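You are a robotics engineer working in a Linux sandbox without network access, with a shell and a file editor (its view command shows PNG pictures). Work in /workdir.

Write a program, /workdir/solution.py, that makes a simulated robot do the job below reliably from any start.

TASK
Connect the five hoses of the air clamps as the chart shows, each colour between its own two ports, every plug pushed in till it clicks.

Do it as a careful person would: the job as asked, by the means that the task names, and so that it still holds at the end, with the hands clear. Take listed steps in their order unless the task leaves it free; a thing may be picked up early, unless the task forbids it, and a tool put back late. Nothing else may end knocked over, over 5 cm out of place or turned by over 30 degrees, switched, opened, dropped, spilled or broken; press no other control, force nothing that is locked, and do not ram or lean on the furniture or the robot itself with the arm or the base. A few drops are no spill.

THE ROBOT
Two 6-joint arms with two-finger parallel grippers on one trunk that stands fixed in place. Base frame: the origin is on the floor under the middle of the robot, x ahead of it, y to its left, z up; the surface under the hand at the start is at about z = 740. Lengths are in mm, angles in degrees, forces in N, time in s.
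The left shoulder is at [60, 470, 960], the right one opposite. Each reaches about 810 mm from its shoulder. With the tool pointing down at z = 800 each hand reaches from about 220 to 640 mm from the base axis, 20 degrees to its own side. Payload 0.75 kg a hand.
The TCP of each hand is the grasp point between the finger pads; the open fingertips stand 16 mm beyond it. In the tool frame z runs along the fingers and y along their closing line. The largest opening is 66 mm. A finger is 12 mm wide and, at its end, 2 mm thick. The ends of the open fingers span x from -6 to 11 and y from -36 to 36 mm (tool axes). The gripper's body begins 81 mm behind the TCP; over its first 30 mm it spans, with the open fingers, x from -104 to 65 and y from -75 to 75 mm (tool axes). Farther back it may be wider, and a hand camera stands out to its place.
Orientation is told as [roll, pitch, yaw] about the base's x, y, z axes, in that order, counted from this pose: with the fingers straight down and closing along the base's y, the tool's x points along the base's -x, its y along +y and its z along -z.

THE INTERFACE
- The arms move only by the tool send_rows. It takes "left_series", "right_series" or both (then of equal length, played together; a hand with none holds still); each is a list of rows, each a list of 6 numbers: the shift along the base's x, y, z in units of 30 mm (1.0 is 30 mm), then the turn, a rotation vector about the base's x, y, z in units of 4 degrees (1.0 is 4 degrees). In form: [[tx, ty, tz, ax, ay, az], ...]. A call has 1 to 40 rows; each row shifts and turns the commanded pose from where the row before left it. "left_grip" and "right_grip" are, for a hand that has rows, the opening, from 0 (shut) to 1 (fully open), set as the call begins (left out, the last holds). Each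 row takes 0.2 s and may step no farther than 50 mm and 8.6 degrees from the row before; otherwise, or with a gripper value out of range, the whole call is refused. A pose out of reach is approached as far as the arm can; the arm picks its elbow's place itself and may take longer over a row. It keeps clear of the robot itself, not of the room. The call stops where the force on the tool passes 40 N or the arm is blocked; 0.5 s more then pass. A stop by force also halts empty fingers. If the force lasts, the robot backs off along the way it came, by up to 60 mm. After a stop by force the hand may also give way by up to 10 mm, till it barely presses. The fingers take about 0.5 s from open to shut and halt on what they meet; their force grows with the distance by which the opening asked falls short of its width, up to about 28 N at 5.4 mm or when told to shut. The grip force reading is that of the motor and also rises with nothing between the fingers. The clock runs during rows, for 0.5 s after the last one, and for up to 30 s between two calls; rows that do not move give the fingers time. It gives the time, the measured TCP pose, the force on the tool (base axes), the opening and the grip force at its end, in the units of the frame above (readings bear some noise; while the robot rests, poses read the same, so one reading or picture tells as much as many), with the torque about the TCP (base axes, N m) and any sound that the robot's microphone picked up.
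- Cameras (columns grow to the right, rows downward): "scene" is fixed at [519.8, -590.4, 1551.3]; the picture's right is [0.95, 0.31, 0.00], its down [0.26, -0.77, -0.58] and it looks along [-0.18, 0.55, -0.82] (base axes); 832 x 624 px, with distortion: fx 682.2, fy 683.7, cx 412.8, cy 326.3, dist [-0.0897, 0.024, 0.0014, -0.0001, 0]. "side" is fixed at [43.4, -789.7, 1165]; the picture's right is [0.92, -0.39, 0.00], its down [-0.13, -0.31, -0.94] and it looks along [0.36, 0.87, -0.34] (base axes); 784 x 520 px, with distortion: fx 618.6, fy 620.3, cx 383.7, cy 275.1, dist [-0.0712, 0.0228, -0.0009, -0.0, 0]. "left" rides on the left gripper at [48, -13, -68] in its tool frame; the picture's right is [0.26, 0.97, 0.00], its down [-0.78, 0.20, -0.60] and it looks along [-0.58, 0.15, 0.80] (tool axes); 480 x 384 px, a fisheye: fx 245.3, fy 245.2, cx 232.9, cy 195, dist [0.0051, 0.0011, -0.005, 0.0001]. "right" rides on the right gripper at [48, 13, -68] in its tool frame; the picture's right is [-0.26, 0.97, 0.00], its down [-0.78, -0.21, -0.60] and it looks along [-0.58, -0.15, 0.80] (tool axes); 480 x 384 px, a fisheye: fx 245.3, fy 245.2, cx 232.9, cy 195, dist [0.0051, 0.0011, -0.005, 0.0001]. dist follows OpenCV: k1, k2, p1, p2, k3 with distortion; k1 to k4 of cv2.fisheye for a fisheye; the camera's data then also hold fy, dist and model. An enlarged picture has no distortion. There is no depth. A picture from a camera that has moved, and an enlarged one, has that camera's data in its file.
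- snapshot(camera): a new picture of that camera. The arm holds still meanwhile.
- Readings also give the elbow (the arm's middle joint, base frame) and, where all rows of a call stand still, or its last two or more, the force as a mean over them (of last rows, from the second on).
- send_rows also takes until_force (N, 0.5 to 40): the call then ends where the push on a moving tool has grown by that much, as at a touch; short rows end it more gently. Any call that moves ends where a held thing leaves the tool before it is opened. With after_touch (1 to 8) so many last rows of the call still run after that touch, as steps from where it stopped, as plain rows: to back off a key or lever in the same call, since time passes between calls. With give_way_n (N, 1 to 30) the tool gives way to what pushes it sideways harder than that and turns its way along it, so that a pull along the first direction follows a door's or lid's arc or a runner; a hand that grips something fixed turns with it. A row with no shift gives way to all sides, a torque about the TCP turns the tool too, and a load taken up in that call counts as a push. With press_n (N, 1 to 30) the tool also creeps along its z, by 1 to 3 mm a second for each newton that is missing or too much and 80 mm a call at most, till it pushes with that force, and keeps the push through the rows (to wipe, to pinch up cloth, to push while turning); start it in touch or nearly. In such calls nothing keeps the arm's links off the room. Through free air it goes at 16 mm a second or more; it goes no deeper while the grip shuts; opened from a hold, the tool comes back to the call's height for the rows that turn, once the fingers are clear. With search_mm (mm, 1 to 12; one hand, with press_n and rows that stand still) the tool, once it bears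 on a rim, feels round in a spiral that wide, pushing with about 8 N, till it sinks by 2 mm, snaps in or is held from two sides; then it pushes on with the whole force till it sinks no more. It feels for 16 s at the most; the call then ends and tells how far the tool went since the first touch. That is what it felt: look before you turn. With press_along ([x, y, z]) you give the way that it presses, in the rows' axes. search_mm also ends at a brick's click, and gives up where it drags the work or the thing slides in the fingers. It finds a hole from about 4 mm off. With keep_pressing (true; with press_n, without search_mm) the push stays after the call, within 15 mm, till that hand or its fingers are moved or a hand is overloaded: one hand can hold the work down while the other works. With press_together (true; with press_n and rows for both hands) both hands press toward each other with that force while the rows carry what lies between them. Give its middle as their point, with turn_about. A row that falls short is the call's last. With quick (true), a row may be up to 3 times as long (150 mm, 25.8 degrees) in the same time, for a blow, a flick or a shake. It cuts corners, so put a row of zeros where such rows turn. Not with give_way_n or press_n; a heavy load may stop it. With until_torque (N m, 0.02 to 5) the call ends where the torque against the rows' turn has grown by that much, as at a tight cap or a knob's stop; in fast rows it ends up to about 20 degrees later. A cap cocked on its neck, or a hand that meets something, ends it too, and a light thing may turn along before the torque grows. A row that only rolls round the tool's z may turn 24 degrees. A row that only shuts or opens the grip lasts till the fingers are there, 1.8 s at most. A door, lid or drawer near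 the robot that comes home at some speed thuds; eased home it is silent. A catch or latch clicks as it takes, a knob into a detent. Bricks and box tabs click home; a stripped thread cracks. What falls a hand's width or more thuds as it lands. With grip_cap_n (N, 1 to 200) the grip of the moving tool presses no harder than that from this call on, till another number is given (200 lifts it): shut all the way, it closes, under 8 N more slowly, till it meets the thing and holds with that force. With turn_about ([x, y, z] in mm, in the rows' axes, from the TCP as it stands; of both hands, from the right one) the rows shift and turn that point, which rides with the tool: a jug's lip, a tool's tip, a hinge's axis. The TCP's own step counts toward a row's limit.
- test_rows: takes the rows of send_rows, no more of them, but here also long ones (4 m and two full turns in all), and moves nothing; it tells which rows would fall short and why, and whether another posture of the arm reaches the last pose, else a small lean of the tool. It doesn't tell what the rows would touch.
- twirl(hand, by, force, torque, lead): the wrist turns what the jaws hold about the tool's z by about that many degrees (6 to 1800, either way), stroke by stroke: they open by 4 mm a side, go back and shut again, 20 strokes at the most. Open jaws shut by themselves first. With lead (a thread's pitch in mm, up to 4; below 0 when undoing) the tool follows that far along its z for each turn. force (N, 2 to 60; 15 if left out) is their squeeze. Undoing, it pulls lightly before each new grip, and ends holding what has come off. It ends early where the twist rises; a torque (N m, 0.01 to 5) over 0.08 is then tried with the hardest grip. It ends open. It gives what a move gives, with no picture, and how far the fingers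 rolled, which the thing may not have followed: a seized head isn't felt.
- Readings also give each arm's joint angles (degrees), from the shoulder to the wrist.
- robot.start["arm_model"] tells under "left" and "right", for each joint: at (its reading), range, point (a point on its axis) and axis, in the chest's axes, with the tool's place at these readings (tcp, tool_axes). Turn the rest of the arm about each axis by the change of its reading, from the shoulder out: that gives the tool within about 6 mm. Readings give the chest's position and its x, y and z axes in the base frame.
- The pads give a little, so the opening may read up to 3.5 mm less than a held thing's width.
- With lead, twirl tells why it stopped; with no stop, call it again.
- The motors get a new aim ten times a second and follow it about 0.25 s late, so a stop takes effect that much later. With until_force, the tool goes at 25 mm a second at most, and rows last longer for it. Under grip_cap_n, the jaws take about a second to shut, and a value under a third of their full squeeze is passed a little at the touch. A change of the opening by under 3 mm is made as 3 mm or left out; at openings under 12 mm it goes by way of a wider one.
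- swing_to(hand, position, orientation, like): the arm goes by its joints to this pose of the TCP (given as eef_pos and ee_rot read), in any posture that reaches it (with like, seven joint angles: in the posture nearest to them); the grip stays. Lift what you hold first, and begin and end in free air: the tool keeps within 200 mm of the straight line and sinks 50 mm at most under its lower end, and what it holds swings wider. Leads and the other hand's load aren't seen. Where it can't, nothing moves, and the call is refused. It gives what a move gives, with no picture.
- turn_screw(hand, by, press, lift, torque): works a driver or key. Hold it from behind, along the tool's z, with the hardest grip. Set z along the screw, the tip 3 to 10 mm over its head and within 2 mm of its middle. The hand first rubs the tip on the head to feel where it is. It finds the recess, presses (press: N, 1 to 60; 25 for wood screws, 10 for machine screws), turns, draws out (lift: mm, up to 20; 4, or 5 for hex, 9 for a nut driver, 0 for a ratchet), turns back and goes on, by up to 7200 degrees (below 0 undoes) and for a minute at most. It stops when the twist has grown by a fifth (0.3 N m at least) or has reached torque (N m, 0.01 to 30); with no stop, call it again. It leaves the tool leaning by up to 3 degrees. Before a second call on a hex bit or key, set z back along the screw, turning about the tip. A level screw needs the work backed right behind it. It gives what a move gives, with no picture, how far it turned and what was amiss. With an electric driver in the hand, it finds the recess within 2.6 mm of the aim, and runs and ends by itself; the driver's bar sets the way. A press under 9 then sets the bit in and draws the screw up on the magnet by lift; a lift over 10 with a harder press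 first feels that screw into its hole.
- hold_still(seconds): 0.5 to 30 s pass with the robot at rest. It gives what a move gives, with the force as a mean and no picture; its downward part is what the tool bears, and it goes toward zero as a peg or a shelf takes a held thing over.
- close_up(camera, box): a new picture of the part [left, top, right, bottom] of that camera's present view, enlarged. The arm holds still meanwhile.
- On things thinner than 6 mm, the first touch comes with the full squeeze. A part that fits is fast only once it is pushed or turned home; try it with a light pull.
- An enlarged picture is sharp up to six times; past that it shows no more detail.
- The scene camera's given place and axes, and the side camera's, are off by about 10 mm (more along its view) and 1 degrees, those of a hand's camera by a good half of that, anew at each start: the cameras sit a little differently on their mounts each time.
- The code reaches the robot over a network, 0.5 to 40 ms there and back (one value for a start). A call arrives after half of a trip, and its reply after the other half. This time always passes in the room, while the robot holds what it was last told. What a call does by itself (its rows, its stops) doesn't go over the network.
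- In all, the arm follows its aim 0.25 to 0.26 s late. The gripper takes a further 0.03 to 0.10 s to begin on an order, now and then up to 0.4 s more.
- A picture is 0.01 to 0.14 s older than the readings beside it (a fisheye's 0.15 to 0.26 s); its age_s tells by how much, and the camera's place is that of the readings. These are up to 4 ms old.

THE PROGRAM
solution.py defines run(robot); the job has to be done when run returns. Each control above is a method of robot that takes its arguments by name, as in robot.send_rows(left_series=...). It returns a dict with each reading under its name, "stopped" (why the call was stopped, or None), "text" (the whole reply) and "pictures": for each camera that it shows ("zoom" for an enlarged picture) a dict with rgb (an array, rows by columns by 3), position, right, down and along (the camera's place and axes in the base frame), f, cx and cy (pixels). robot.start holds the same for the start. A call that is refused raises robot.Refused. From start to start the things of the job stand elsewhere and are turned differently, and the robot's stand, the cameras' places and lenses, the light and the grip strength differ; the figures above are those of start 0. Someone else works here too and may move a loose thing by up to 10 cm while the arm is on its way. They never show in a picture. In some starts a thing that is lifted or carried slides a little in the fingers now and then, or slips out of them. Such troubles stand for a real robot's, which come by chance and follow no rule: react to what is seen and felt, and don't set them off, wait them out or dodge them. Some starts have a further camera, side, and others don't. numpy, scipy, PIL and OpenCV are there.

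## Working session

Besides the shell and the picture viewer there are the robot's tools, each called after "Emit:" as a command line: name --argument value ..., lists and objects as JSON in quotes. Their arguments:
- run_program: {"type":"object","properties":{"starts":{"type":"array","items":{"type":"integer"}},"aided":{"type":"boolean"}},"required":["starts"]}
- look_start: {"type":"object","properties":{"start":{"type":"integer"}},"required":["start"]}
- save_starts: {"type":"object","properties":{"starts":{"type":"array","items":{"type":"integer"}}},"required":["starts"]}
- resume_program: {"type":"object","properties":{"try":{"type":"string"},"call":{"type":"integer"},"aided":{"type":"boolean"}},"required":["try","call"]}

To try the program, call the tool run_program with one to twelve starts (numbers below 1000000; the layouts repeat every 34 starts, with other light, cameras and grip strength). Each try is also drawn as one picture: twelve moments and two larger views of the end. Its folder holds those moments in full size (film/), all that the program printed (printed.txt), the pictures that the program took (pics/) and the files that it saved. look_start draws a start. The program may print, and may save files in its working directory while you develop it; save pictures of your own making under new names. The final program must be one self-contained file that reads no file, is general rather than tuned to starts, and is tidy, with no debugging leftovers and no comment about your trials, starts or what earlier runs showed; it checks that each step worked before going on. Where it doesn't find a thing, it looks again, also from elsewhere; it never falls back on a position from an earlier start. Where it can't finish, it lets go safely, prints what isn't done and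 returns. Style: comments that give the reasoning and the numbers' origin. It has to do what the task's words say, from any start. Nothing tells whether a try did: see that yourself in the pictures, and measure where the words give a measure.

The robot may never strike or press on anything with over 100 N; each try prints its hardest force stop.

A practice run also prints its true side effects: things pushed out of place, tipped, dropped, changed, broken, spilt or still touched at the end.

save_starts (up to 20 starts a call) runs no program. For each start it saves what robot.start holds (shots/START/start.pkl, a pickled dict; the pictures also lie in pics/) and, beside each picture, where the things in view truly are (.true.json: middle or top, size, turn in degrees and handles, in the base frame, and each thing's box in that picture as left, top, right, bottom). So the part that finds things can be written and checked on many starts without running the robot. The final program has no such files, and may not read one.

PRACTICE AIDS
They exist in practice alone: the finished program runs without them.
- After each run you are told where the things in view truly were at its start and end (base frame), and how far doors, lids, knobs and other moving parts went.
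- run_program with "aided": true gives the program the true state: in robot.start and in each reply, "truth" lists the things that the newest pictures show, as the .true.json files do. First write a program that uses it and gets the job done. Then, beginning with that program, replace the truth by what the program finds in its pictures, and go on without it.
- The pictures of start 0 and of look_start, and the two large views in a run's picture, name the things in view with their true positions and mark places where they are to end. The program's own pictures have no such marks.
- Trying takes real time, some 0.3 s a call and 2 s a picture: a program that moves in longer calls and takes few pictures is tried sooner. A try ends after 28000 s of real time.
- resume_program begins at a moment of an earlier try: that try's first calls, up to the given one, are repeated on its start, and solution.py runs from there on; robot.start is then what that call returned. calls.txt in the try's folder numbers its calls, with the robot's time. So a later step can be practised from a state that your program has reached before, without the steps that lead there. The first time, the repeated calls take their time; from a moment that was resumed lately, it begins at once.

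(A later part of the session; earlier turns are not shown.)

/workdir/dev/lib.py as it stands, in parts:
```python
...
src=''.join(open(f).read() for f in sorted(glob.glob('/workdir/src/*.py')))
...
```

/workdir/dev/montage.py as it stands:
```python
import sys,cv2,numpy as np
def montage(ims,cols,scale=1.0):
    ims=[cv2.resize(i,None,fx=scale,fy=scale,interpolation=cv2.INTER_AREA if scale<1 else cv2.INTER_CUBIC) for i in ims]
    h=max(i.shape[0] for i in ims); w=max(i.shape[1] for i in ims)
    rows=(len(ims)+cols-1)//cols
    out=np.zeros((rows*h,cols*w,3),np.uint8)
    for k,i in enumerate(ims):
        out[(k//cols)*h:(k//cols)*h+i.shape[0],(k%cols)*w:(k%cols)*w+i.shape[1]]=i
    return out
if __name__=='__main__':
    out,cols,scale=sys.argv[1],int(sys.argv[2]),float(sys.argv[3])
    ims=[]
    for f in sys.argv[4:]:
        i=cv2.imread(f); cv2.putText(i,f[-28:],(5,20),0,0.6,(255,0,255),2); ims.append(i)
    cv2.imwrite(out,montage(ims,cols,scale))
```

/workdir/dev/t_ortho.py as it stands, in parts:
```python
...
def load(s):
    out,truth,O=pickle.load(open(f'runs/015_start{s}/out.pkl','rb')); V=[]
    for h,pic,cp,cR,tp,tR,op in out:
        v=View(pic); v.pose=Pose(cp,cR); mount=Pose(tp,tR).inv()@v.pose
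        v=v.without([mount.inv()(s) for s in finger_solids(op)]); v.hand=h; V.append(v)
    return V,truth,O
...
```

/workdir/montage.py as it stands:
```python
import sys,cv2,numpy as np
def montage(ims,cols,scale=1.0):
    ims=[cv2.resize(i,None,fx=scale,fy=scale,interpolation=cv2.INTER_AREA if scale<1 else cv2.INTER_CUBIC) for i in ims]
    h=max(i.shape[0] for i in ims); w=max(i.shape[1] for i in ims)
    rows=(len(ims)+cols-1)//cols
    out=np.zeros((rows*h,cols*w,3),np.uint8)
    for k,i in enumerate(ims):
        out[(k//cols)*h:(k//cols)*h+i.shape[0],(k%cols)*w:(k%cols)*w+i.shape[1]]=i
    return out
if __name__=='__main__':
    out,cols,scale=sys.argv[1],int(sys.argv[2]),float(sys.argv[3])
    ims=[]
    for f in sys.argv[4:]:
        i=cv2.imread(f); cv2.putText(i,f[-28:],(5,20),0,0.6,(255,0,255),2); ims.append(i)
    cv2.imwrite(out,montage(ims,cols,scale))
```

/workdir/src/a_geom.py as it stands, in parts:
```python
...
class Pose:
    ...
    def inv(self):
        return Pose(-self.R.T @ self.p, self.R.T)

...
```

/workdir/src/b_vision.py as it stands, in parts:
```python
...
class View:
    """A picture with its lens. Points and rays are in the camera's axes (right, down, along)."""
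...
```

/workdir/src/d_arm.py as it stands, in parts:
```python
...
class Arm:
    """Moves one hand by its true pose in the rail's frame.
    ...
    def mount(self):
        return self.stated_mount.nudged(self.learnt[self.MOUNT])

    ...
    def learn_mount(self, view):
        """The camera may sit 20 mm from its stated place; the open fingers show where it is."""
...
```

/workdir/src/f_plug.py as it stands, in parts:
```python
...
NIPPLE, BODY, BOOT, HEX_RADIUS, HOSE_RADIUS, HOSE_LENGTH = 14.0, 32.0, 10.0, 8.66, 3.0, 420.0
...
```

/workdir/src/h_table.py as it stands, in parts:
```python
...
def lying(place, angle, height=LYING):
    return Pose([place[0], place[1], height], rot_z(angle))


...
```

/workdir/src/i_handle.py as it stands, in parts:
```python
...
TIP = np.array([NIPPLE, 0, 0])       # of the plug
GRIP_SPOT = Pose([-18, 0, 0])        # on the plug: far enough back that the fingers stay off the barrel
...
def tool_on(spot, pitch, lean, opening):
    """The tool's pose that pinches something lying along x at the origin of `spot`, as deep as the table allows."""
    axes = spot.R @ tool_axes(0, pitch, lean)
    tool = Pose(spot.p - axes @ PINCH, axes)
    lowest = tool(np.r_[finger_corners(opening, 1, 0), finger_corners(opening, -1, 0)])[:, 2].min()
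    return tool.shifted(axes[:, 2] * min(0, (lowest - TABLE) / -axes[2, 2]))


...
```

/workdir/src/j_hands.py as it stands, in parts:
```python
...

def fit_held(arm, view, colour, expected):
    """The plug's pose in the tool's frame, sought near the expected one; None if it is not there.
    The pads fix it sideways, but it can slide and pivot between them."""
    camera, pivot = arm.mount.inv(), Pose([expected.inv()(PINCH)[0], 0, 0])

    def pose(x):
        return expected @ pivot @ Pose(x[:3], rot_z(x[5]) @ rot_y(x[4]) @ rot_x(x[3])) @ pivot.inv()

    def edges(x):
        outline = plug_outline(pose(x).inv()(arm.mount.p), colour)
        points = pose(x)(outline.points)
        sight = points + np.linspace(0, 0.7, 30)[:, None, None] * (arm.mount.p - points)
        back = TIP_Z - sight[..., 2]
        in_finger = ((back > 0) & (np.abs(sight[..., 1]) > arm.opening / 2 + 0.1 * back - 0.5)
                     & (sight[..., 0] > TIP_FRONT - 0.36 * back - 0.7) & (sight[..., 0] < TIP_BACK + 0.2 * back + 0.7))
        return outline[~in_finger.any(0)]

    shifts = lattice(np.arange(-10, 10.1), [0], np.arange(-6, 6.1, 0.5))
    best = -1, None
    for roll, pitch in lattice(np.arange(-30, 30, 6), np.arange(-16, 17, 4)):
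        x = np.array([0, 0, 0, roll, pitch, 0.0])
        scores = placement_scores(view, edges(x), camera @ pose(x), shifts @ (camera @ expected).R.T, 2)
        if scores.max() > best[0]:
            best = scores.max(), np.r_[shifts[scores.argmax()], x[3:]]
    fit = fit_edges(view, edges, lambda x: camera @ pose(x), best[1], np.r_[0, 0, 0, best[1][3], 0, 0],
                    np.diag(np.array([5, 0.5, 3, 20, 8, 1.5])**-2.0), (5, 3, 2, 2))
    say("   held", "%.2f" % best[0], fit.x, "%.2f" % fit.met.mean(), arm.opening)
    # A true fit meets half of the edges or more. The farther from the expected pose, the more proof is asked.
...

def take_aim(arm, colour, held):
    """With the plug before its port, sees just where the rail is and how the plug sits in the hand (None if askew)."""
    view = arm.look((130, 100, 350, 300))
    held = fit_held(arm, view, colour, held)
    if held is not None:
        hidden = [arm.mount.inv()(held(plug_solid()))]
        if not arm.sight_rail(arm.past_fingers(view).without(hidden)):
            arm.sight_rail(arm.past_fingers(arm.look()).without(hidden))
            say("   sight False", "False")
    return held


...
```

View /workdir/runs/030_start10223/film.png

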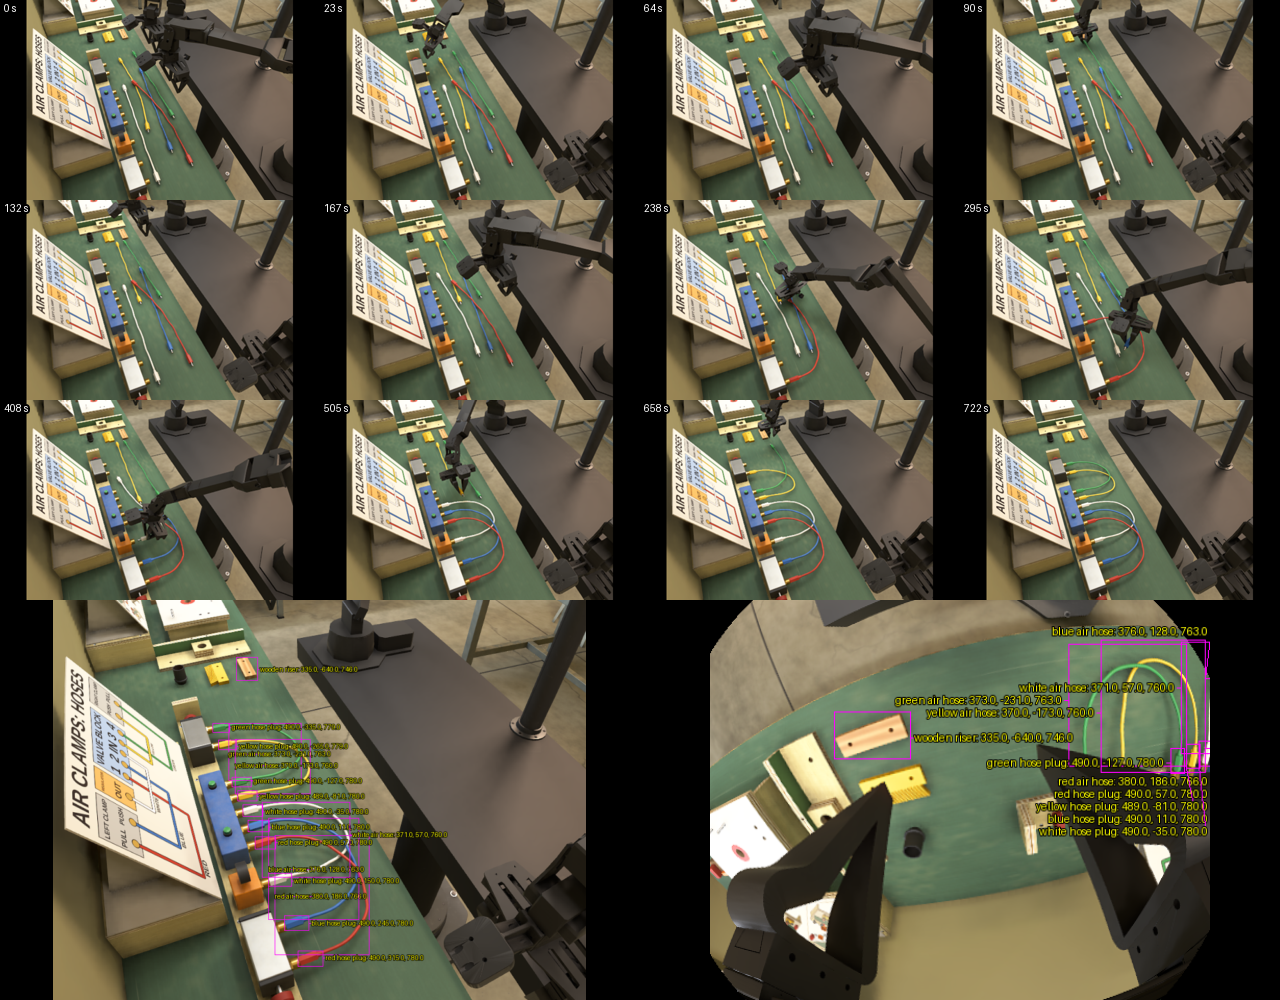

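Emit:
run_program --starts '[13601,13605,13607,13609,13612,13616,13618,13620,13621,13630]'

```text
start 13601: the program ran to its end; ended at 856 s after 577 calls; force stops 2, the hardest at 41 N; side effects: none; picture: runs/031_start13601/film.png
truly, at the start (base frame, mm): green air hose middle [352.0, -187.0, 744.0]; green hose plug middle [328.0, 48.0, 747.0], turned -41.0 degrees; green hose plug middle [375.0, -422.0, 747.0], turned 26.0 degrees; red air hose middle [368.0, -33.0, 744.0]; red hose plug middle [343.0, 202.0, 747.0], turned -30.0 degrees; red hose plug middle [392.0, -268.0, 747.0], turned -83.0 degrees; yellow air hose middle [438.0, -173.0, 744.0]; yellow hose plug middle [432.0, 63.0, 747.0], turned 157.0 degrees; yellow hose plug middle [444.0, -409.0, 747.0], turned 155.0 degrees; blue air hose middle [459.0, -73.0, 744.0]; blue hose plug middle [441.0, 162.0, 747.0], turned -44.0 degrees; blue hose plug middle [477.0, -308.0, 747.0], turned -28.0 degrees; white air hose middle [518.0, -41.0, 744.0]; white hose plug middle [501.0, 195.0, 747.0], turned -43.0 degrees; white hose plug middle [535.0, -276.0, 747.0], turned 25.0 degrees
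truly, at the end (base frame, mm): green air hose middle [422.0, -281.0, 764.0]; green hose plug middle [539.0, -177.0, 780.0], turned -35.0 degrees; green hose plug middle [540.0, -385.0, 780.0], turned 90.0 degrees; red air hose middle [429.0, 136.0, 767.0]; red hose plug middle [540.0, 265.0, 780.0], turned -45.0 degrees; red hose plug middle [539.0, 7.0, 780.0], turned 91.0 degrees; yellow air hose middle [421.0, -222.0, 760.0]; yellow hose plug middle [540.0, -131.0, 780.0], turned -18.0 degrees; yellow hose plug middle [540.0, -315.0, 780.0], turned -148.0 degrees; blue air hose middle [426.0, 77.0, 763.0]; blue hose plug middle [539.0, 195.0, 780.0], turned -27.0 degrees; blue hose plug middle [540.0, -39.0, 780.0], turned -92.0 degrees; white air hose middle [421.0, 8.0, 760.0]; white hose plug middle [539.0, 100.0, 780.0], turned -84.0 degrees; white hose plug middle [540.0, -85.0, 780.0], turned -89.0 degrees; wooden riser middle [385.0, -690.0, 746.0], turned -90.0 degrees
Looking again: the white plug is not where it was seen.
Looking again: the white plug is not where it was seen.
All five hoses are connected.

start 13605: the program ran to its end; ended at 918 s after 625 calls; force stops 0; side effects: none; picture: runs/031_start13605/film.png
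truly, at the start (base frame, mm): green air hose middle [253.0, -100.0, 744.0]; green hose plug middle [256.0, 136.0, 747.0], turned -140.0 degrees; green hose plug middle [251.0, -336.0, 747.0], turned -17.0 degrees; red air hose middle [288.0, 116.0, 745.0]; red hose plug middle [281.0, 351.0, 747.0], turned 3.0 degrees; red hose plug middle [264.0, -118.0, 748.0], turned 171.0 degrees; yellow air hose middle [309.0, -26.0, 744.0]; yellow hose plug middle [331.0, 209.0, 747.0], turned 70.0 degrees; yellow hose plug middle [286.0, -261.0, 747.0], turned 107.0 degrees; blue air hose middle [359.0, 87.0, 744.0]; blue hose plug middle [364.0, 323.0, 747.0], turned -50.0 degrees; blue hose plug middle [353.0, -148.0, 747.0], turned -33.0 degrees; white air hose middle [425.0, -21.0, 744.0]; white hose plug middle [441.0, 214.0, 747.0], turned -51.0 degrees; white hose plug middle [409.0, -256.0, 747.0], turned 17.0 degrees; hose chart middle [643.0, -35.0, 963.0], turned -90.0 degrees
truly, at the end (base frame, mm): green air hose middle [323.0, -230.0, 765.0]; green hose plug middle [440.0, -127.0, 780.0], turned 89.0 degrees; green hose plug middle [439.0, -335.0, 780.0], turned 86.0 degrees; red air hose middle [329.0, 186.0, 764.0]; red hose plug middle [440.0, 315.0, 780.0], turned -89.0 degrees; red hose plug middle [440.0, 57.0, 780.0], turned -91.0 degrees; yellow air hose middle [321.0, -173.0, 760.0]; yellow hose plug middle [440.0, -81.0, 780.0], turned -25.0 degrees; yellow hose plug middle [440.0, -265.0, 780.0], turned 95.0 degrees; blue air hose middle [327.0, 126.0, 759.0]; blue hose plug middle [439.0, 245.0, 780.0], turned 84.0 degrees; blue hose plug middle [440.0, 11.0, 780.0], turned -115.0 degrees; white air hose middle [321.0, 60.0, 764.0]; white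 hose plug middle [440.0, 150.0, 780.0], turned 89.0 degrees; white hose plug middle [440.0, -35.0, 780.0], turned 99.0 degrees; wooden riser middle [285.0, -640.0, 746.0], turned -90.0 degrees
Looking again: the fingers missed the white hose.
Looking again: there is no room for the fingers at the blue plug.
Looking again: the fingers missed the blue hose.
All five hoses are connected.

start 13607: the program ran to its end; ended at 720 s after 501 calls; force stops 0; side effects: none; picture: runs/031_start13607/film.png
truly, at the start (base frame, mm): green air hose middle [303.0, -75.0, 744.0]; green hose plug middle [316.0, 160.0, 747.0], turned -54.0 degrees; green hose plug middle [290.0, -311.0, 747.0], turned 17.0 degrees; red air hose middle [349.0, 140.0, 744.0]; red hose plug middle [368.0, 375.0, 747.0], turned -41.0 degrees; red hose plug middle [331.0, -95.0, 747.0], turned -92.0 degrees; yellow air hose middle [369.0, -46.0, 744.0]; yellow hose plug middle [380.0, 190.0, 747.0], turned 150.0 degrees; yellow hose plug middle [358.0, -281.0, 747.0], turned 151.0 degrees; blue air hose middle [419.0, 137.0, 746.0]; blue hose plug middle [407.0, 372.0, 747.0], turned 55.0 degrees; blue hose plug middle [396.0, -96.0, 748.0], turned -105.0 degrees; white air hose middle [422.0, 31.0, 744.0]; white hose plug middle [387.0, 265.0, 747.0], turned 56.0 degrees; white hose plug middle [458.0, -202.0, 747.0], turned 16.0 degrees; hose chart middle [693.0, 15.0, 963.0], turned -90.0 degrees
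truly, at the end (base frame, mm): green air hose middle [373.0, -181.0, 764.0]; green hose plug middle [490.0, -77.0, 780.0], turned -76.0 degrees; green hose plug middle [490.0, -285.0, 780.0], turned 92.0 degrees; red air hose middle [379.0, 235.0, 767.0]; red hose plug middle [489.0, 365.0, 780.0], turned -25.0 degrees; red hose plug middle [490.0, 107.0, 780.0], turned -110.0 degrees; yellow air hose middle [371.0, -123.0, 760.0]; yellow hose plug middle [490.0, -31.0, 780.0], turned 16.0 degrees; yellow hose plug middle [489.0, -215.0, 780.0], turned -101.0 degrees; blue air hose middle [376.0, 178.0, 764.0]; blue hose plug middle [490.0, 295.0, 780.0], turned 88.0 degrees; blue hose plug middle [490.0, 61.0, 780.0], turned 132.0 degrees; white air hose middle [371.0, 111.0, 760.0]; white hose plug middle [490.0, 200.0, 780.0], turned -48.0 degrees; white hose plug middle [490.0, 15.0, 780.0], turned -91.0 degrees; wooden riser middle [335.0, -590.0, 746.0], turned -90.0 degrees
All five hoses are connected.

start 13609: the program ran to its end; ended at 884 s after 599 calls; force stops 0; side effects: none; picture: runs/031_start13609/film.png
truly, at the start (base frame, mm): green air hose middle [299.0, -177.0, 744.0]; green hose plug middle [289.0, 59.0, 747.0], turned -49.0 degrees; green hose plug middle [308.0, -413.0, 747.0], turned 23.0 degrees; red air hose middle [336.0, -6.0, 744.0]; red hose plug middle [352.0, 230.0, 747.0], turned -40.0 degrees; red hose plug middle [320.0, -241.0, 747.0], turned -3.0 degrees; yellow air hose middle [463.0, -110.0, 746.0]; yellow hose plug middle [506.0, 122.0, 747.0], turned 170.0 degrees; yellow hose plug middle [431.0, -344.0, 747.0], turned -8.0 degrees; blue air hose middle [464.0, 123.0, 744.0]; blue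 hose plug middle [468.0, 358.0, 747.0], turned 7.0 degrees; blue hose plug middle [478.0, -112.0, 747.0], turned 44.0 degrees; white air hose middle [426.0, -10.0, 746.0]; white hose plug middle [494.0, 216.0, 748.0], turned -16.0 degrees; white hose plug middle [342.0, -230.0, 747.0], turned 159.0 degrees; hose chart middle [693.0, -35.0, 963.0], turned -90.0 degrees
truly, at the end (base frame, mm): green air hose middle [372.0, -231.0, 764.0]; green hose plug middle [489.0, -127.0, 780.0], turned -18.0 degrees; green hose plug middle [490.0, -335.0, 780.0], turned 85.0 degrees; red air hose middle [379.0, 186.0, 766.0]; red hose plug middle [489.0, 315.0, 780.0], turned 86.0 degrees; red hose plug middle [490.0, 57.0, 780.0], turned -130.0 degrees; yellow air hose middle [371.0, -173.0, 760.0]; yellow hose plug middle [490.0, -81.0, 780.0], turned 30.0 degrees; yellow hose plug middle [490.0, -265.0, 780.0], turned 92.0 degrees; blue air hose middle [376.0, 128.0, 763.0]; blue hose plug middle [490.0, 245.0, 780.0], turned 87.0 degrees; blue hose plug middle [490.0, 11.0, 780.0], turned -95.0 degrees; white air hose middle [371.0, 58.0, 760.0]; white hose plug middle [490.0, 150.0, 779.0], turned -13.0 degrees; white hose plug middle [490.0, -35.0, 780.0], turned -96.0 degrees; wooden riser middle [335.0, -640.0, 746.0], turned -90.0 degrees
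Looking again: the fingers missed the yellow hose.
Looking again: there is no room for the fingers at the yellow plug.
All five hoses are connected.

start 13612: the program ran to its end; ended at 775 s after 539 calls; force stops 0; side effects: none; picture: runs/031_start13612/film.png
truly, at the start (base frame, mm): green air hose middle [321.0, -64.0, 744.0]; green hose plug middle [296.0, 171.0, 747.0], turned -41.0 degrees; green hose plug middle [345.0, -298.0, 747.0], turned 27.0 degrees; red air hose middle [336.0, 14.0, 744.0]; red hose plug middle [319.0, 249.0, 747.0], turned -31.0 degrees; red hose plug middle [354.0, -222.0, 747.0], turned -85.0 degrees; yellow air hose middle [390.0, -157.0, 744.0]; yellow hose plug middle [365.0, 78.0, 747.0], turned 143.0 degrees; yellow hose plug middle [433.0, -388.0, 747.0], turned -176.0 degrees; blue air hose middle [414.0, 45.0, 744.0]; blue hose plug middle [404.0, 280.0, 747.0], turned 88.0 degrees; blue hose plug middle [453.0, -187.0, 747.0], turned 150.0 degrees; white air hose middle [458.0, -33.0, 744.0]; white hose plug middle [463.0, 202.0, 747.0], turned 53.0 degrees; white hose plug middle [491.0, -265.0, 747.0], turned 130.0 degrees; hose chart middle [693.0, -35.0, 963.0], turned -90.0 degrees
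truly, at the end (base frame, mm): green air hose middle [373.0, -232.0, 766.0]; green hose plug middle [490.0, -127.0, 780.0], turned 90.0 degrees; green hose plug middle [489.0, -335.0, 780.0], turned 91.0 degrees; red air hose middle [380.0, 187.0, 762.0]; red hose plug middle [490.0, 315.0, 780.0], turned 89.0 degrees; red hose plug middle [489.0, 57.0, 779.0], turned -158.0 degrees; yellow air hose middle [370.0, -172.0, 760.0]; yellow hose plug middle [489.0, -81.0, 780.0], turned -75.0 degrees; yellow hose plug middle [489.0, -265.0, 780.0], turned -93.0 degrees; blue air hose middle [377.0, 127.0, 762.0]; blue hose plug middle [490.0, 245.0, 779.0], turned -57.0 degrees; blue hose plug middle [490.0, 11.0, 780.0], turned 94.0 degrees; white air hose middle [371.0, 51.0, 761.0]; white hose plug middle [490.0, 150.0, 780.0], turned 80.0 degrees; white hose plug middle [490.0, -35.0, 780.0], turned 91.0 degrees; wooden riser middle [335.0, -640.0, 746.0], turned -90.0 degrees
Looking again: there is no room for the fingers at the blue plug.
All five hoses are connected.

start 13616: the program ran to its end; ended at 1224 s after 778 calls; force stops 0; side effects: none; picture: runs/031_start13616/film.png
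truly, at the start (base frame, mm): green air hose middle [282.0, -26.0, 744.0]; green hose plug middle [286.0, 210.0, 747.0], turned -48.0 degrees; green hose plug middle [278.0, -262.0, 747.0], turned 20.0 degrees; red air hose middle [396.0, 174.0, 744.0]; red hose plug middle [438.0, 407.0, 747.0], turned 32.0 degrees; red hose plug middle [353.0, -58.0, 747.0], turned 96.0 degrees; yellow air hose middle [404.0, -103.0, 745.0]; yellow hose plug middle [355.0, 127.0, 748.0], turned -75.0 degrees; yellow hose plug middle [430.0, -337.0, 747.0], turned 138.0 degrees; blue air hose middle [387.0, -17.0, 748.0]; blue hose plug middle [389.0, 214.0, 748.0], turned -171.0 degrees; blue hose plug middle [311.0, -234.0, 747.0], turned -33.0 degrees; white air hose middle [478.0, -94.0, 744.0]; white hose plug middle [473.0, 142.0, 747.0], turned -46.0 degrees; white hose plug middle [483.0, -330.0, 747.0], turned 22.0 degrees; hose chart middle [693.0, -35.0, 963.0], turned -90.0 degrees
truly, at the end (base frame, mm): green air hose middle [377.0, -235.0, 769.0]; green hose plug middle [489.0, -127.0, 780.0], turned 90.0 degrees; green hose plug middle [489.0, -335.0, 780.0], turned 89.0 degrees; red air hose middle [380.0, 188.0, 762.0]; red hose plug middle [490.0, 315.0, 780.0], turned 87.0 degrees; red hose plug middle [490.0, 57.0, 779.0], turned -126.0 degrees; yellow air hose middle [382.0, -167.0, 759.0]; yellow hose plug middle [489.0, -80.0, 780.0], turned -75.0 degrees; yellow hose plug middle [489.0, -265.0, 780.0], turned -91.0 degrees; blue air hose middle [378.0, 128.0, 762.0]; blue hose plug middle [490.0, 245.0, 779.0], turned 90.0 degrees; blue hose plug middle [489.0, 11.0, 780.0], turned 90.0 degrees; white air hose middle [373.0, 52.0, 763.0]; white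 hose plug middle [489.0, 150.0, 780.0], turned 90.0 degrees; white hose plug middle [490.0, -35.0, 781.0], turned 90.0 degrees; wooden riser middle [335.0, -640.0, 746.0], turned -90.0 degrees
Looking again: there is no room for the fingers at the red plug.
Looking again: the blue plug did not go in.
Looking again: the white plug did not go in.
Looking again: the white plug did not go in.
Looking again: the white plug did not go in.
Looking again: the white plug did not go in.
Looking again: the white plug did not go in.
Looking again: there is no room for the fingers at the white plug.
All five hoses are connected.

start 13618: the program ran to its end; ended at 837 s after 574 calls; force stops 2, the hardest at 40 N; side effects: none; picture: runs/031_start13618/film.png
truly, at the start (base frame, mm): green air hose middle [382.0, -130.0, 744.0]; green hose plug middle [343.0, 103.0, 747.0], turned 110.0 degrees; green hose plug middle [424.0, -362.0, 747.0], turned 143.0 degrees; red air hose middle [430.0, 222.0, 744.0]; red hose plug middle [453.0, 457.0, 747.0], turned -16.0 degrees; red hose plug middle [408.0, -13.0, 747.0], turned 2.0 degrees; yellow air hose middle [518.0, -43.0, 744.0]; yellow hose plug middle [538.0, 192.0, 747.0], turned 150.0 degrees; yellow hose plug middle [497.0, -278.0, 747.0], turned 148.0 degrees; blue air hose middle [427.0, 14.0, 744.0]; blue hose plug middle [447.0, 249.0, 747.0], turned 47.0 degrees; blue hose plug middle [416.0, -221.0, 747.0], turned 112.0 degrees; white air hose middle [475.0, -37.0, 744.0]; white hose plug middle [494.0, 199.0, 747.0], turned -51.0 degrees; white hose plug middle [455.0, -272.0, 747.0], turned 16.0 degrees; hose chart middle [743.0, 15.0, 963.0], turned -90.0 degrees
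truly, at the end (base frame, mm): green air hose middle [423.0, -180.0, 762.0]; green hose plug middle [540.0, -77.0, 780.0], turned -82.0 degrees; green hose plug middle [540.0, -285.0, 779.0], turned -93.0 degrees; red air hose middle [429.0, 236.0, 766.0]; red hose plug middle [540.0, 365.0, 780.0], turned -58.0 degrees; red hose plug middle [539.0, 107.0, 780.0], turned 155.0 degrees; yellow air hose middle [421.0, -121.0, 760.0]; yellow hose plug middle [540.0, -31.0, 780.0], turned 88.0 degrees; yellow hose plug middle [540.0, -215.0, 780.0], turned 136.0 degrees; blue air hose middle [426.0, 178.0, 763.0]; blue hose plug middle [540.0, 295.0, 780.0], turned 16.0 degrees; blue hose plug middle [540.0, 61.0, 780.0], turned 97.0 degrees; white air hose middle [422.0, 105.0, 759.0]; white hose plug middle [539.0, 200.0, 780.0], turned 88.0 degrees; white hose plug middle [540.0, 15.0, 780.0], turned -91.0 degrees; wooden riser middle [385.0, -590.0, 746.0], turned -90.0 degrees
Looking again: there is no room for the fingers at the red plug.
All five hoses are connected.

start 13620: the program ran to its end; ended at 934 s after 633 calls; force stops 2, the hardest at 40 N; side effects: none; picture: runs/031_start13620/film.png
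truly, at the start (base frame, mm): green air hose middle [299.0, -169.0, 744.0]; green hose plug middle [286.0, 66.0, 747.0], turned 77.0 degrees; green hose plug middle [314.0, -405.0, 747.0], turned 85.0 degrees; red air hose middle [336.0, 63.0, 746.0]; red hose plug middle [370.0, 296.0, 748.0], turned -7.0 degrees; red hose plug middle [269.0, -162.0, 748.0], turned 159.0 degrees; yellow air hose middle [423.0, -154.0, 744.0]; yellow hose plug middle [457.0, 78.0, 747.0], turned -3.0 degrees; yellow hose plug middle [427.0, -389.0, 747.0], turned 152.0 degrees; blue air hose middle [372.0, 5.0, 744.0]; blue hose plug middle [419.0, 236.0, 747.0], turned 12.0 degrees; blue hose plug middle [318.0, -224.0, 747.0], turned -3.0 degrees; white air hose middle [480.0, 41.0, 744.0]; white hose plug middle [475.0, 277.0, 747.0], turned 35.0 degrees; white hose plug middle [485.0, -195.0, 747.0], turned 62.0 degrees; hose chart middle [693.0, -36.0, 963.0], turned -89.0 degrees
truly, at the end (base frame, mm): green air hose middle [372.0, -230.0, 769.0]; green hose plug middle [490.0, -127.0, 780.0], turned 136.0 degrees; green hose plug middle [489.0, -335.0, 781.0], turned -99.0 degrees; red air hose middle [379.0, 185.0, 768.0]; red hose plug middle [489.0, 315.0, 780.0], turned -90.0 degrees; red hose plug middle [490.0, 57.0, 780.0], turned -90.0 degrees; yellow air hose middle [372.0, -173.0, 763.0]; yellow hose plug middle [490.0, -81.0, 780.0], turned 90.0 degrees; yellow hose plug middle [490.0, -265.0, 780.0], turned 90.0 degrees; blue air hose middle [376.0, 127.0, 763.0]; blue hose plug middle [490.0, 245.0, 780.0], turned 56.0 degrees; blue hose plug middle [490.0, 11.0, 780.0], turned -89.0 degrees; white air hose middle [371.0, 51.0, 761.0]; white hose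 plug middle [490.0, 150.0, 780.0], turned -90.0 degrees; white hose plug middle [490.0, -35.0, 780.0], turned -90.0 degrees; wooden riser middle [335.0, -640.0, 746.0], turned -90.0 degrees
Looking again: there is no room for the fingers at the red plug.
Looking again: the hose caught on something.
All five hoses are connected.

start 13621: the program ran to its end; ended at 1134 s after 741 calls; force stops 1, the hardest at 40 N; side effects: none; picture: runs/031_start13621/film.png
truly, at the start (base frame, mm): green air hose middle [250.0, -253.0, 744.0]; green hose plug middle [251.0, -17.0, 747.0], turned 85.0 degrees; green hose plug middle [244.0, -489.0, 747.0], turned 62.0 degrees; red air hose middle [260.0, -28.0, 744.0]; red hose plug middle [240.0, 208.0, 747.0], turned 94.0 degrees; red hose plug middle [262.0, -263.0, 747.0], turned 39.0 degrees; yellow air hose middle [295.0, -100.0, 744.0]; yellow hose plug middle [273.0, 134.0, 747.0], turned 89.0 degrees; yellow hose plug middle [294.0, -335.0, 747.0], turned 50.0 degrees; blue air hose middle [345.0, 42.0, 744.0]; blue hose plug middle [329.0, 278.0, 747.0], turned 149.0 degrees; blue hose plug middle [356.0, -193.0, 747.0], turned 134.0 degrees; white air hose middle [410.0, -99.0, 744.0]; white hose plug middle [413.0, 137.0, 747.0], turned -47.0 degrees; white hose plug middle [408.0, -335.0, 747.0], turned 20.0 degrees; hose chart middle [643.0, -85.0, 963.0], turned -90.0 degrees
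truly, at the end (base frame, mm): green air hose middle [322.0, -280.0, 764.0]; green hose plug middle [439.0, -177.0, 780.0], turned -90.0 degrees; green hose plug middle [440.0, -385.0, 780.0], turned -90.0 degrees; red air hose middle [330.0, 136.0, 763.0]; red hose plug middle [440.0, 265.0, 780.0], turned -87.0 degrees; red hose plug middle [439.0, 7.0, 780.0], turned -93.0 degrees; yellow air hose middle [320.0, -224.0, 761.0]; yellow hose plug middle [440.0, -131.0, 780.0], turned -90.0 degrees; yellow hose plug middle [439.0, -315.0, 780.0], turned -90.0 degrees; blue air hose middle [327.0, 76.0, 759.0]; blue hose plug middle [440.0, 195.0, 780.0], turned 56.0 degrees; blue hose plug middle [440.0, -39.0, 780.0], turned -96.0 degrees; white air hose middle [321.0, 9.0, 764.0]; white hose plug middle [440.0, 100.0, 780.0], turned 89.0 degrees; white hose plug middle [440.0, -85.0, 781.0], turned 71.0 degrees; wooden riser middle [285.0, -690.0, 746.0], turned -90.0 degrees
Looking again: there is no room for the fingers at the blue plug.
Looking again: there is no room for the fingers at the white plug.
Looking again: there is no room for the fingers at the white plug.
Looking again: there is no room for the fingers at the white plug.
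Looking again: the fingers missed the white hose.
Looking again: there is no room for the fingers at the white plug.
All five hoses are connected.

start 13630: the program ran to its end; ended at 858 s after 577 calls; force stops 2, the hardest at 40 N; side effects: none; picture: runs/031_start13630/film.png
truly, at the start (base frame, mm): green air hose middle [319.0, -178.0, 744.0]; green hose plug middle [309.0, 58.0, 747.0], turned -45.0 degrees; green hose plug middle [328.0, -414.0, 747.0], turned 26.0 degrees; red air hose middle [349.0, 185.0, 744.0]; red hose plug middle [361.0, 421.0, 747.0], turned -38.0 degrees; red hose plug middle [337.0, -51.0, 747.0], turned -92.0 degrees; yellow air hose middle [403.0, -103.0, 744.0]; yellow hose plug middle [373.0, 131.0, 747.0], turned 30.0 degrees; yellow hose plug middle [441.0, -335.0, 747.0], turned 0.0 degrees; blue air hose middle [432.0, 163.0, 746.0]; blue hose plug middle [439.0, 398.0, 747.0], turned 178.0 degrees; blue hose plug middle [459.0, -70.0, 748.0], turned 12.0 degrees; white air hose middle [436.0, -26.0, 744.0]; white hose plug middle [449.0, 210.0, 747.0], turned 39.0 degrees; white hose plug middle [417.0, -261.0, 748.0], turned -97.0 degrees; hose chart middle [693.0, 15.0, 963.0], turned -90.0 degrees
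truly, at the end (base frame, mm): green air hose middle [373.0, -181.0, 763.0]; green hose plug middle [490.0, -77.0, 780.0], turned -51.0 degrees; green hose plug middle [490.0, -285.0, 779.0], turned 99.0 degrees; red air hose middle [380.0, 237.0, 767.0]; red hose plug middle [490.0, 365.0, 780.0], turned 88.0 degrees; red hose plug middle [490.0, 107.0, 780.0], turned 160.0 degrees; yellow air hose middle [371.0, -122.0, 760.0]; yellow hose plug middle [490.0, -31.0, 780.0], turned -4.0 degrees; yellow hose plug middle [490.0, -215.0, 780.0], turned -96.0 degrees; blue air hose middle [377.0, 178.0, 765.0]; blue hose plug middle [490.0, 295.0, 780.0], turned 90.0 degrees; blue hose plug middle [489.0, 61.0, 780.0], turned 90.0 degrees; white air hose middle [371.0, 108.0, 761.0]; white hose plug middle [490.0, 200.0, 780.0], turned 89.0 degrees; white hose plug middle [490.0, 15.0, 781.0], turned 86.0 degrees; wooden riser middle [335.0, -590.0, 746.0], turned -90.0 degrees
Looking again: the white plug is not where it was seen.
Looking again: the white plug is not where it was seen.
All five hoses are connected.
```

```bash
cd /workdir && cmp solution.py tmp/solution_029.py && cmp solution.py runs/031_start13616/solution.py && echo same && cat runs/031_start13616/printed.txt && ls runs/031_start13616/pics | grep -c png && ls runs/031_start13616/pics | grep zoom.png | tr '\n' ' '; grep -n close_up runs/031_start13616/calls.txt | cut -d: -f2 | tr '\n' ';'
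```

```text
same
Looking again: there is no room for the fingers at the red plug.
Looking again: the blue plug did not go in.
Looking again: the white plug did not go in.
Looking again: the white plug did not go in.
Looking again: the white plug did not go in.
Looking again: the white plug did not go in.
Looking again: the white plug did not go in.
Looking again: there is no room for the fingers at the white plug.
All five hoses are connected.
168
004_zoom.png 025_zoom.png 152_zoom.png 230_zoom.png 270_zoom.png 282_zoom.png 322_zoom.png 351_zoom.png 386_zoom.png 415_zoom.png 441_zoom.png 470_zoom.png 517_zoom.png 579_zoom.png 619_zoom.png 661_zoom.png 703_zoom.png 767_zoom.png 806_zoom.png 3 5.8 s close_up;19 36.5 s close_up;125 203.1 s close_up;196 312.1 s close_up;233 366.6 s close_up;244 382.1 s close_up;281 438.1 s close_up;308 487.0 s close_up;342 538.5 s close_up;369 586.5 s close_up;394 631.2 s close_up;421 678.2 s close_up;466 755.5 s close_up;526 854.1 s close_up;565 914.6 s close_up;605 972.9 s close_up;646 1029.2 s close_up;709 1126.1 s close_up;747 1178.7 s close_up;
```

View /workdir/runs/031_start13616/film.png

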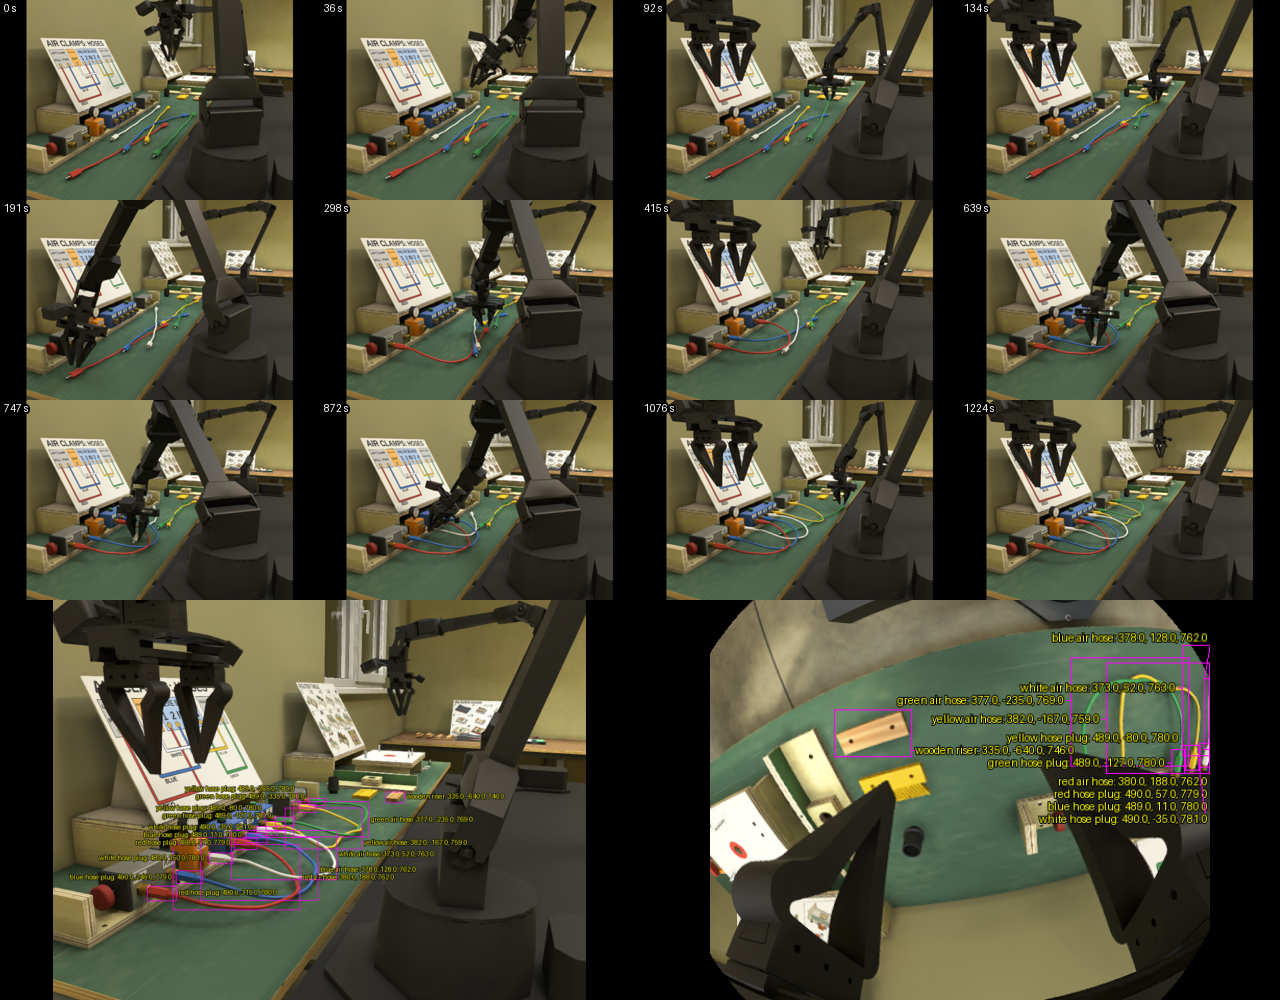

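```bash
cd /workdir && python - <<'E'
import cv2,numpy as np
ims=[]
for n in (230,270,282,322,351,386,415,441,470,517,579,619):
    im=cv2.imread(f'runs/031_start13616/pics/{n:03d}_zoom.png'); im=cv2.resize(im,(330,300),interpolation=cv2.INTER_AREA)
    cv2.putText(im,str(n),(5,22),0,.7,(255,0,255),2); ims.append(im)
cv2.imwrite('tmp/z13616.png',np.vstack([np.hstack(ims[k:k+4]) for k in (0,4,8)]))
E
```

```text
(no output)
```

View /workdir/tmp/z13616.png

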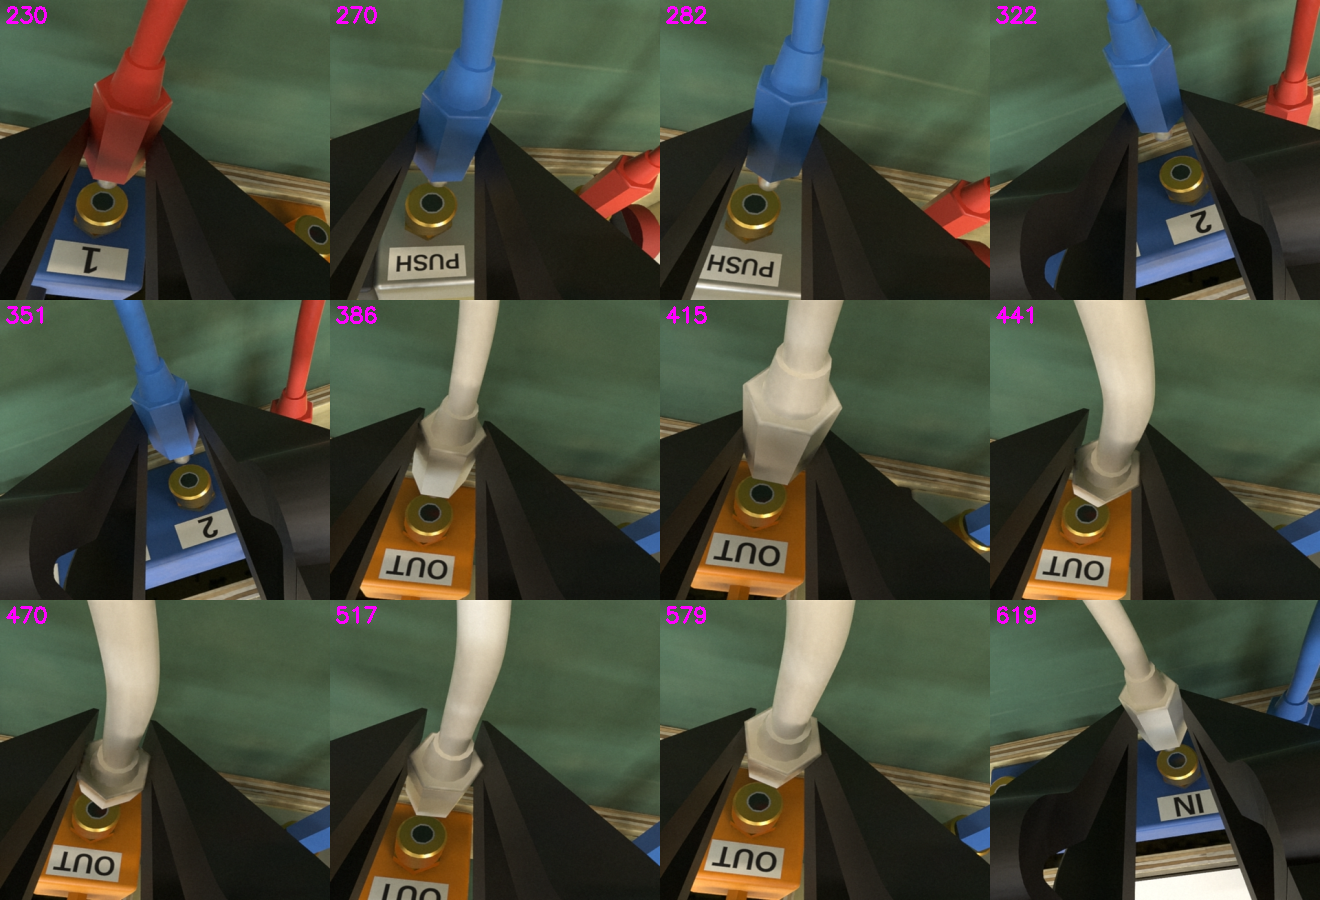

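View /workdir/runs/031_start13616/film/06_415s.png

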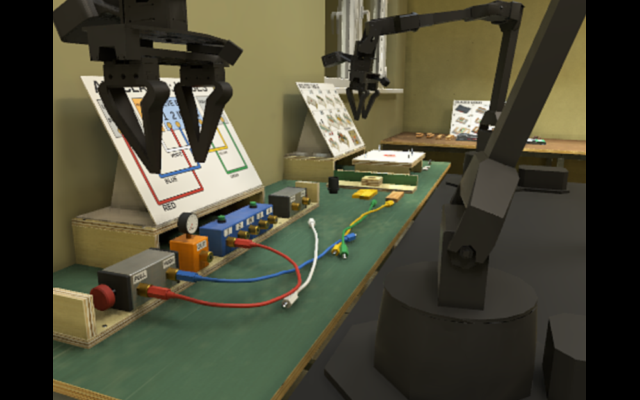

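Emit:
save_starts --starts '[13616]'

```text
shots/13616: start.pkl, pics/000_scene.true.json, pics/000_right.true.json, pics/000_left.true.json, pics/000_side.true.json
```

```bash
cd /workdir && cat runs/031_start13616/pics/386_zoom.json | cut -c1-500; echo; ls dev | tr '\n' ' '; sed -n 330,345p runs/031_start13616/calls.txt | tr '\n' ';'
```

```text
{"position": [365.0, 129.1, 840.1], "right": [-0.197, 0.974, -0.1115], "down": [0.5085, 0.1988, 0.8378], "along": [0.8383, 0.1083, -0.5345], "f": 465.4, "cx": 221.9, "cy": 227.3, "age_s": 0.194}

a1.py base.py cal1.py data.py e1.py e2.py e3.py e4.py fing1.py fing2.py geo1.py geo2.py lib.py maps.py mk_far.py montage.py off.py pics.py proxy.py replay.py sfm.py strip.py sum.py t_31.py t_anch.py t_back.py t_blk.py t_block.py t_blocked.py t_body.py t_cal2.py t_cal3.py t_cams.py t_ch.py t_ch2.py t_ch3.py t_chart2.py t_chart3.py t_col.py t_cover.py t_d5.py t_drag.py t_drag2.py t_drag3.py t_far.py t_far2.py t_far3.py t_fing.py t_gap.py t_held.py t_k.py t_k2.py t_lag.py t_light.py t_map.py t_nofit.py t_ortho.py t_plug.py t_rail.py t_rail2.py t_sight.py t_stand.py t_stats.py t_stiff.py tr.py x1.py x10.py x11.py x12.py x2.py x3.py x4.py x5.py x6.py x7.py x8.py x9.py 330 517.4 s send_rows;331 523.2 s send_rows;332 523.2 s snapshot;333 524.6 s send_rows;334 526.1 s send_rows;335 527.4 s send_rows;336 529.4 s send_rows;337 530.5 s send_rows;338 532.2 s send_rows;339 534.2 s send_rows;340 536.5 s send_rows;341 538.5 s send_rows;342 538.5 s close_up;343 540.5 s send_rows;344 546.8 s send_rows;345 548.1 s send_rows;
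```

```bash
cd /workdir/dev && cat > t_tilt.py <<'E'
from lib import *
import json,types,re
D='/workdir/runs/031_start13616/pics/'
def pic(n):
    d=json.load(open(D+f'{n:03d}_zoom.json')); d['rgb']=cv2.imread(D+f'{n:03d}_zoom.png')[...,::-1].copy(); return View(d)
arm=Arm(types.SimpleNamespace(start=pickle.load(open('/workdir/shots/13616/start.pkl','rb'))),'left')
print(arm.learn_mount(pic(25)),arm.mount.p)
say=lambda *a:print(*a)
S=src[src.index('def fit_held'):src.index('def take_aim')]
wide=S.replace('def fit_held','def fit_wide').replace('np.arange(-16, 17, 4)','np.arange(-16, 45, 4)').replace('np.arange(-6, 6.1, 0.5)','np.arange(-8, 12.1, 0.5)')
exec(wide)
ims=[]
for n,c in ((230,'red'),(322,'blue'),(351,'blue'),(386,'white'),(415,'white'),(441,'white'),(470,'white'),(517,'white'),(579,'white')):
    v=pic(n); arm.opening=14.5
    e=tool_on(lying((0,0),0)@GRIP_SPOT,20,0,2*HEX_RADIUS).inv()@lying((0,0),0)
    print(n); a=fit_held(arm,v,c,e); b=fit_wide(arm,v,c,e)
    for h in (a,b):
        if h is not None: print('      tip',h(TIP),'pitch %.0f'%np.degrees(np.arctan2(h.R[2,0],-h.R[0,0])))
E
python t_tilt.py
```

```text
True [ 51.54  -4.24 -55.74]
230Traceback (most recent call last):
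  File "/workdir/dev/t_tilt.py", line 16, in <module>
    print(n); a=fit_held(arm,v,c,e); b=fit_wide(arm,v,c,e)
                ~~~~~~~~^^^^^^^^^^^
  File "/workdir/tmp/_all.py", line 1371, in fit_held
    say("   held", "%.2f" % best[0], fit.x, "%.2f" % fit.met.mean(), arm.opening)
    ^^^
NameError: name 'say' is not defined
```

```bash
cd /workdir/dev && sed -i 's/^say=lambda \*a:print(\*a)/import lib; say=lib.say=lambda *a:print(*a)/' t_tilt.py && python t_tilt.py
```

```text
True [ 51.54  -4.24 -55.74]
230
   held 0.84 [-4.89 -0.01 -1.3   1.69 -3.63 -0.16] 0.74 14.5
   held 0.84 [-4.89 -0.01 -1.3   1.69 -3.63 -0.16] 0.74 14.5
      tip [-22.16  -0.1   19.07] pitch 16
      tip [-22.16  -0.1   19.07] pitch 16
322
   held 0.26 [-6.21 -0.04 -2.73 -0.59  8.64 -0.33] 0.17 14.5
   held 0.26 [-6.21 -0.04 -2.73 -0.59  8.64 -0.33] 0.17 14.5
351
   held 0.30 [-8.35  0.15 -2.49  5.21  2.97 -0.34] 0.19 14.5
   held 0.30 [-8.35  0.15 -2.49  5.21  2.97 -0.34] 0.19 14.5
386
   held 0.65 [ 7.63  0.01 -0.43  0.14  1.56  0.44] 0.59 14.5
   held 0.68 [ 8.68  0.03  8.39  0.26 11.82 -0.27] 0.23 14.5
      tip [-33.28   0.26  25.27] pitch 22
415
   held 0.49 [-9.41  0.26  1.88 -0.91  0.42 -0.31] 0.28 14.5
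   held 0.64 [ 4.79 -0.09  2.43  2.65 25.9  -0.42] 0.65 14.5
      tip [-24.1   -0.3   32.83] pitch 46
441
   held 0.65 [ 9.38  0.16  6.55 20.76 16.73 -0.31] 0.58 14.5
   held 0.75 [10.07  0.41  6.23 21.63 18.92  0.63] 0.64 14.5
      tip [-33.2   -0.01  26.69] pitch 37
      tip [-32.99   0.75  28.19] pitch 39
470
   held 0.62 [  7.98  -0.01   7.11 -24.99  16.38   1.57] 0.61 14.5
   held 0.70 [  9.03   0.16   6.78 -29.17  16.29   1.19] 0.54 14.5
      tip [-32.18   0.83  25.52] pitch 36
517
   held 0.51 [ 5.79 -0.2   7.52 -6.3   2.58  0.03] 0.34 14.5
   held 0.64 [ 8.58 -0.04  7.71 -4.03  6.55 -0.34] 0.56 14.5
579
   held 0.65 [-0.72  0.01  3.81 14.78 18.26  1.19] 0.56 14.5
   held 0.67 [-2.18  0.11  5.24 14.27 20.81  0.75] 0.55 14.5
      tip [-22.25   0.64  26.49] pitch 38
      tip [-20.46   0.49  25.74] pitch 41
```

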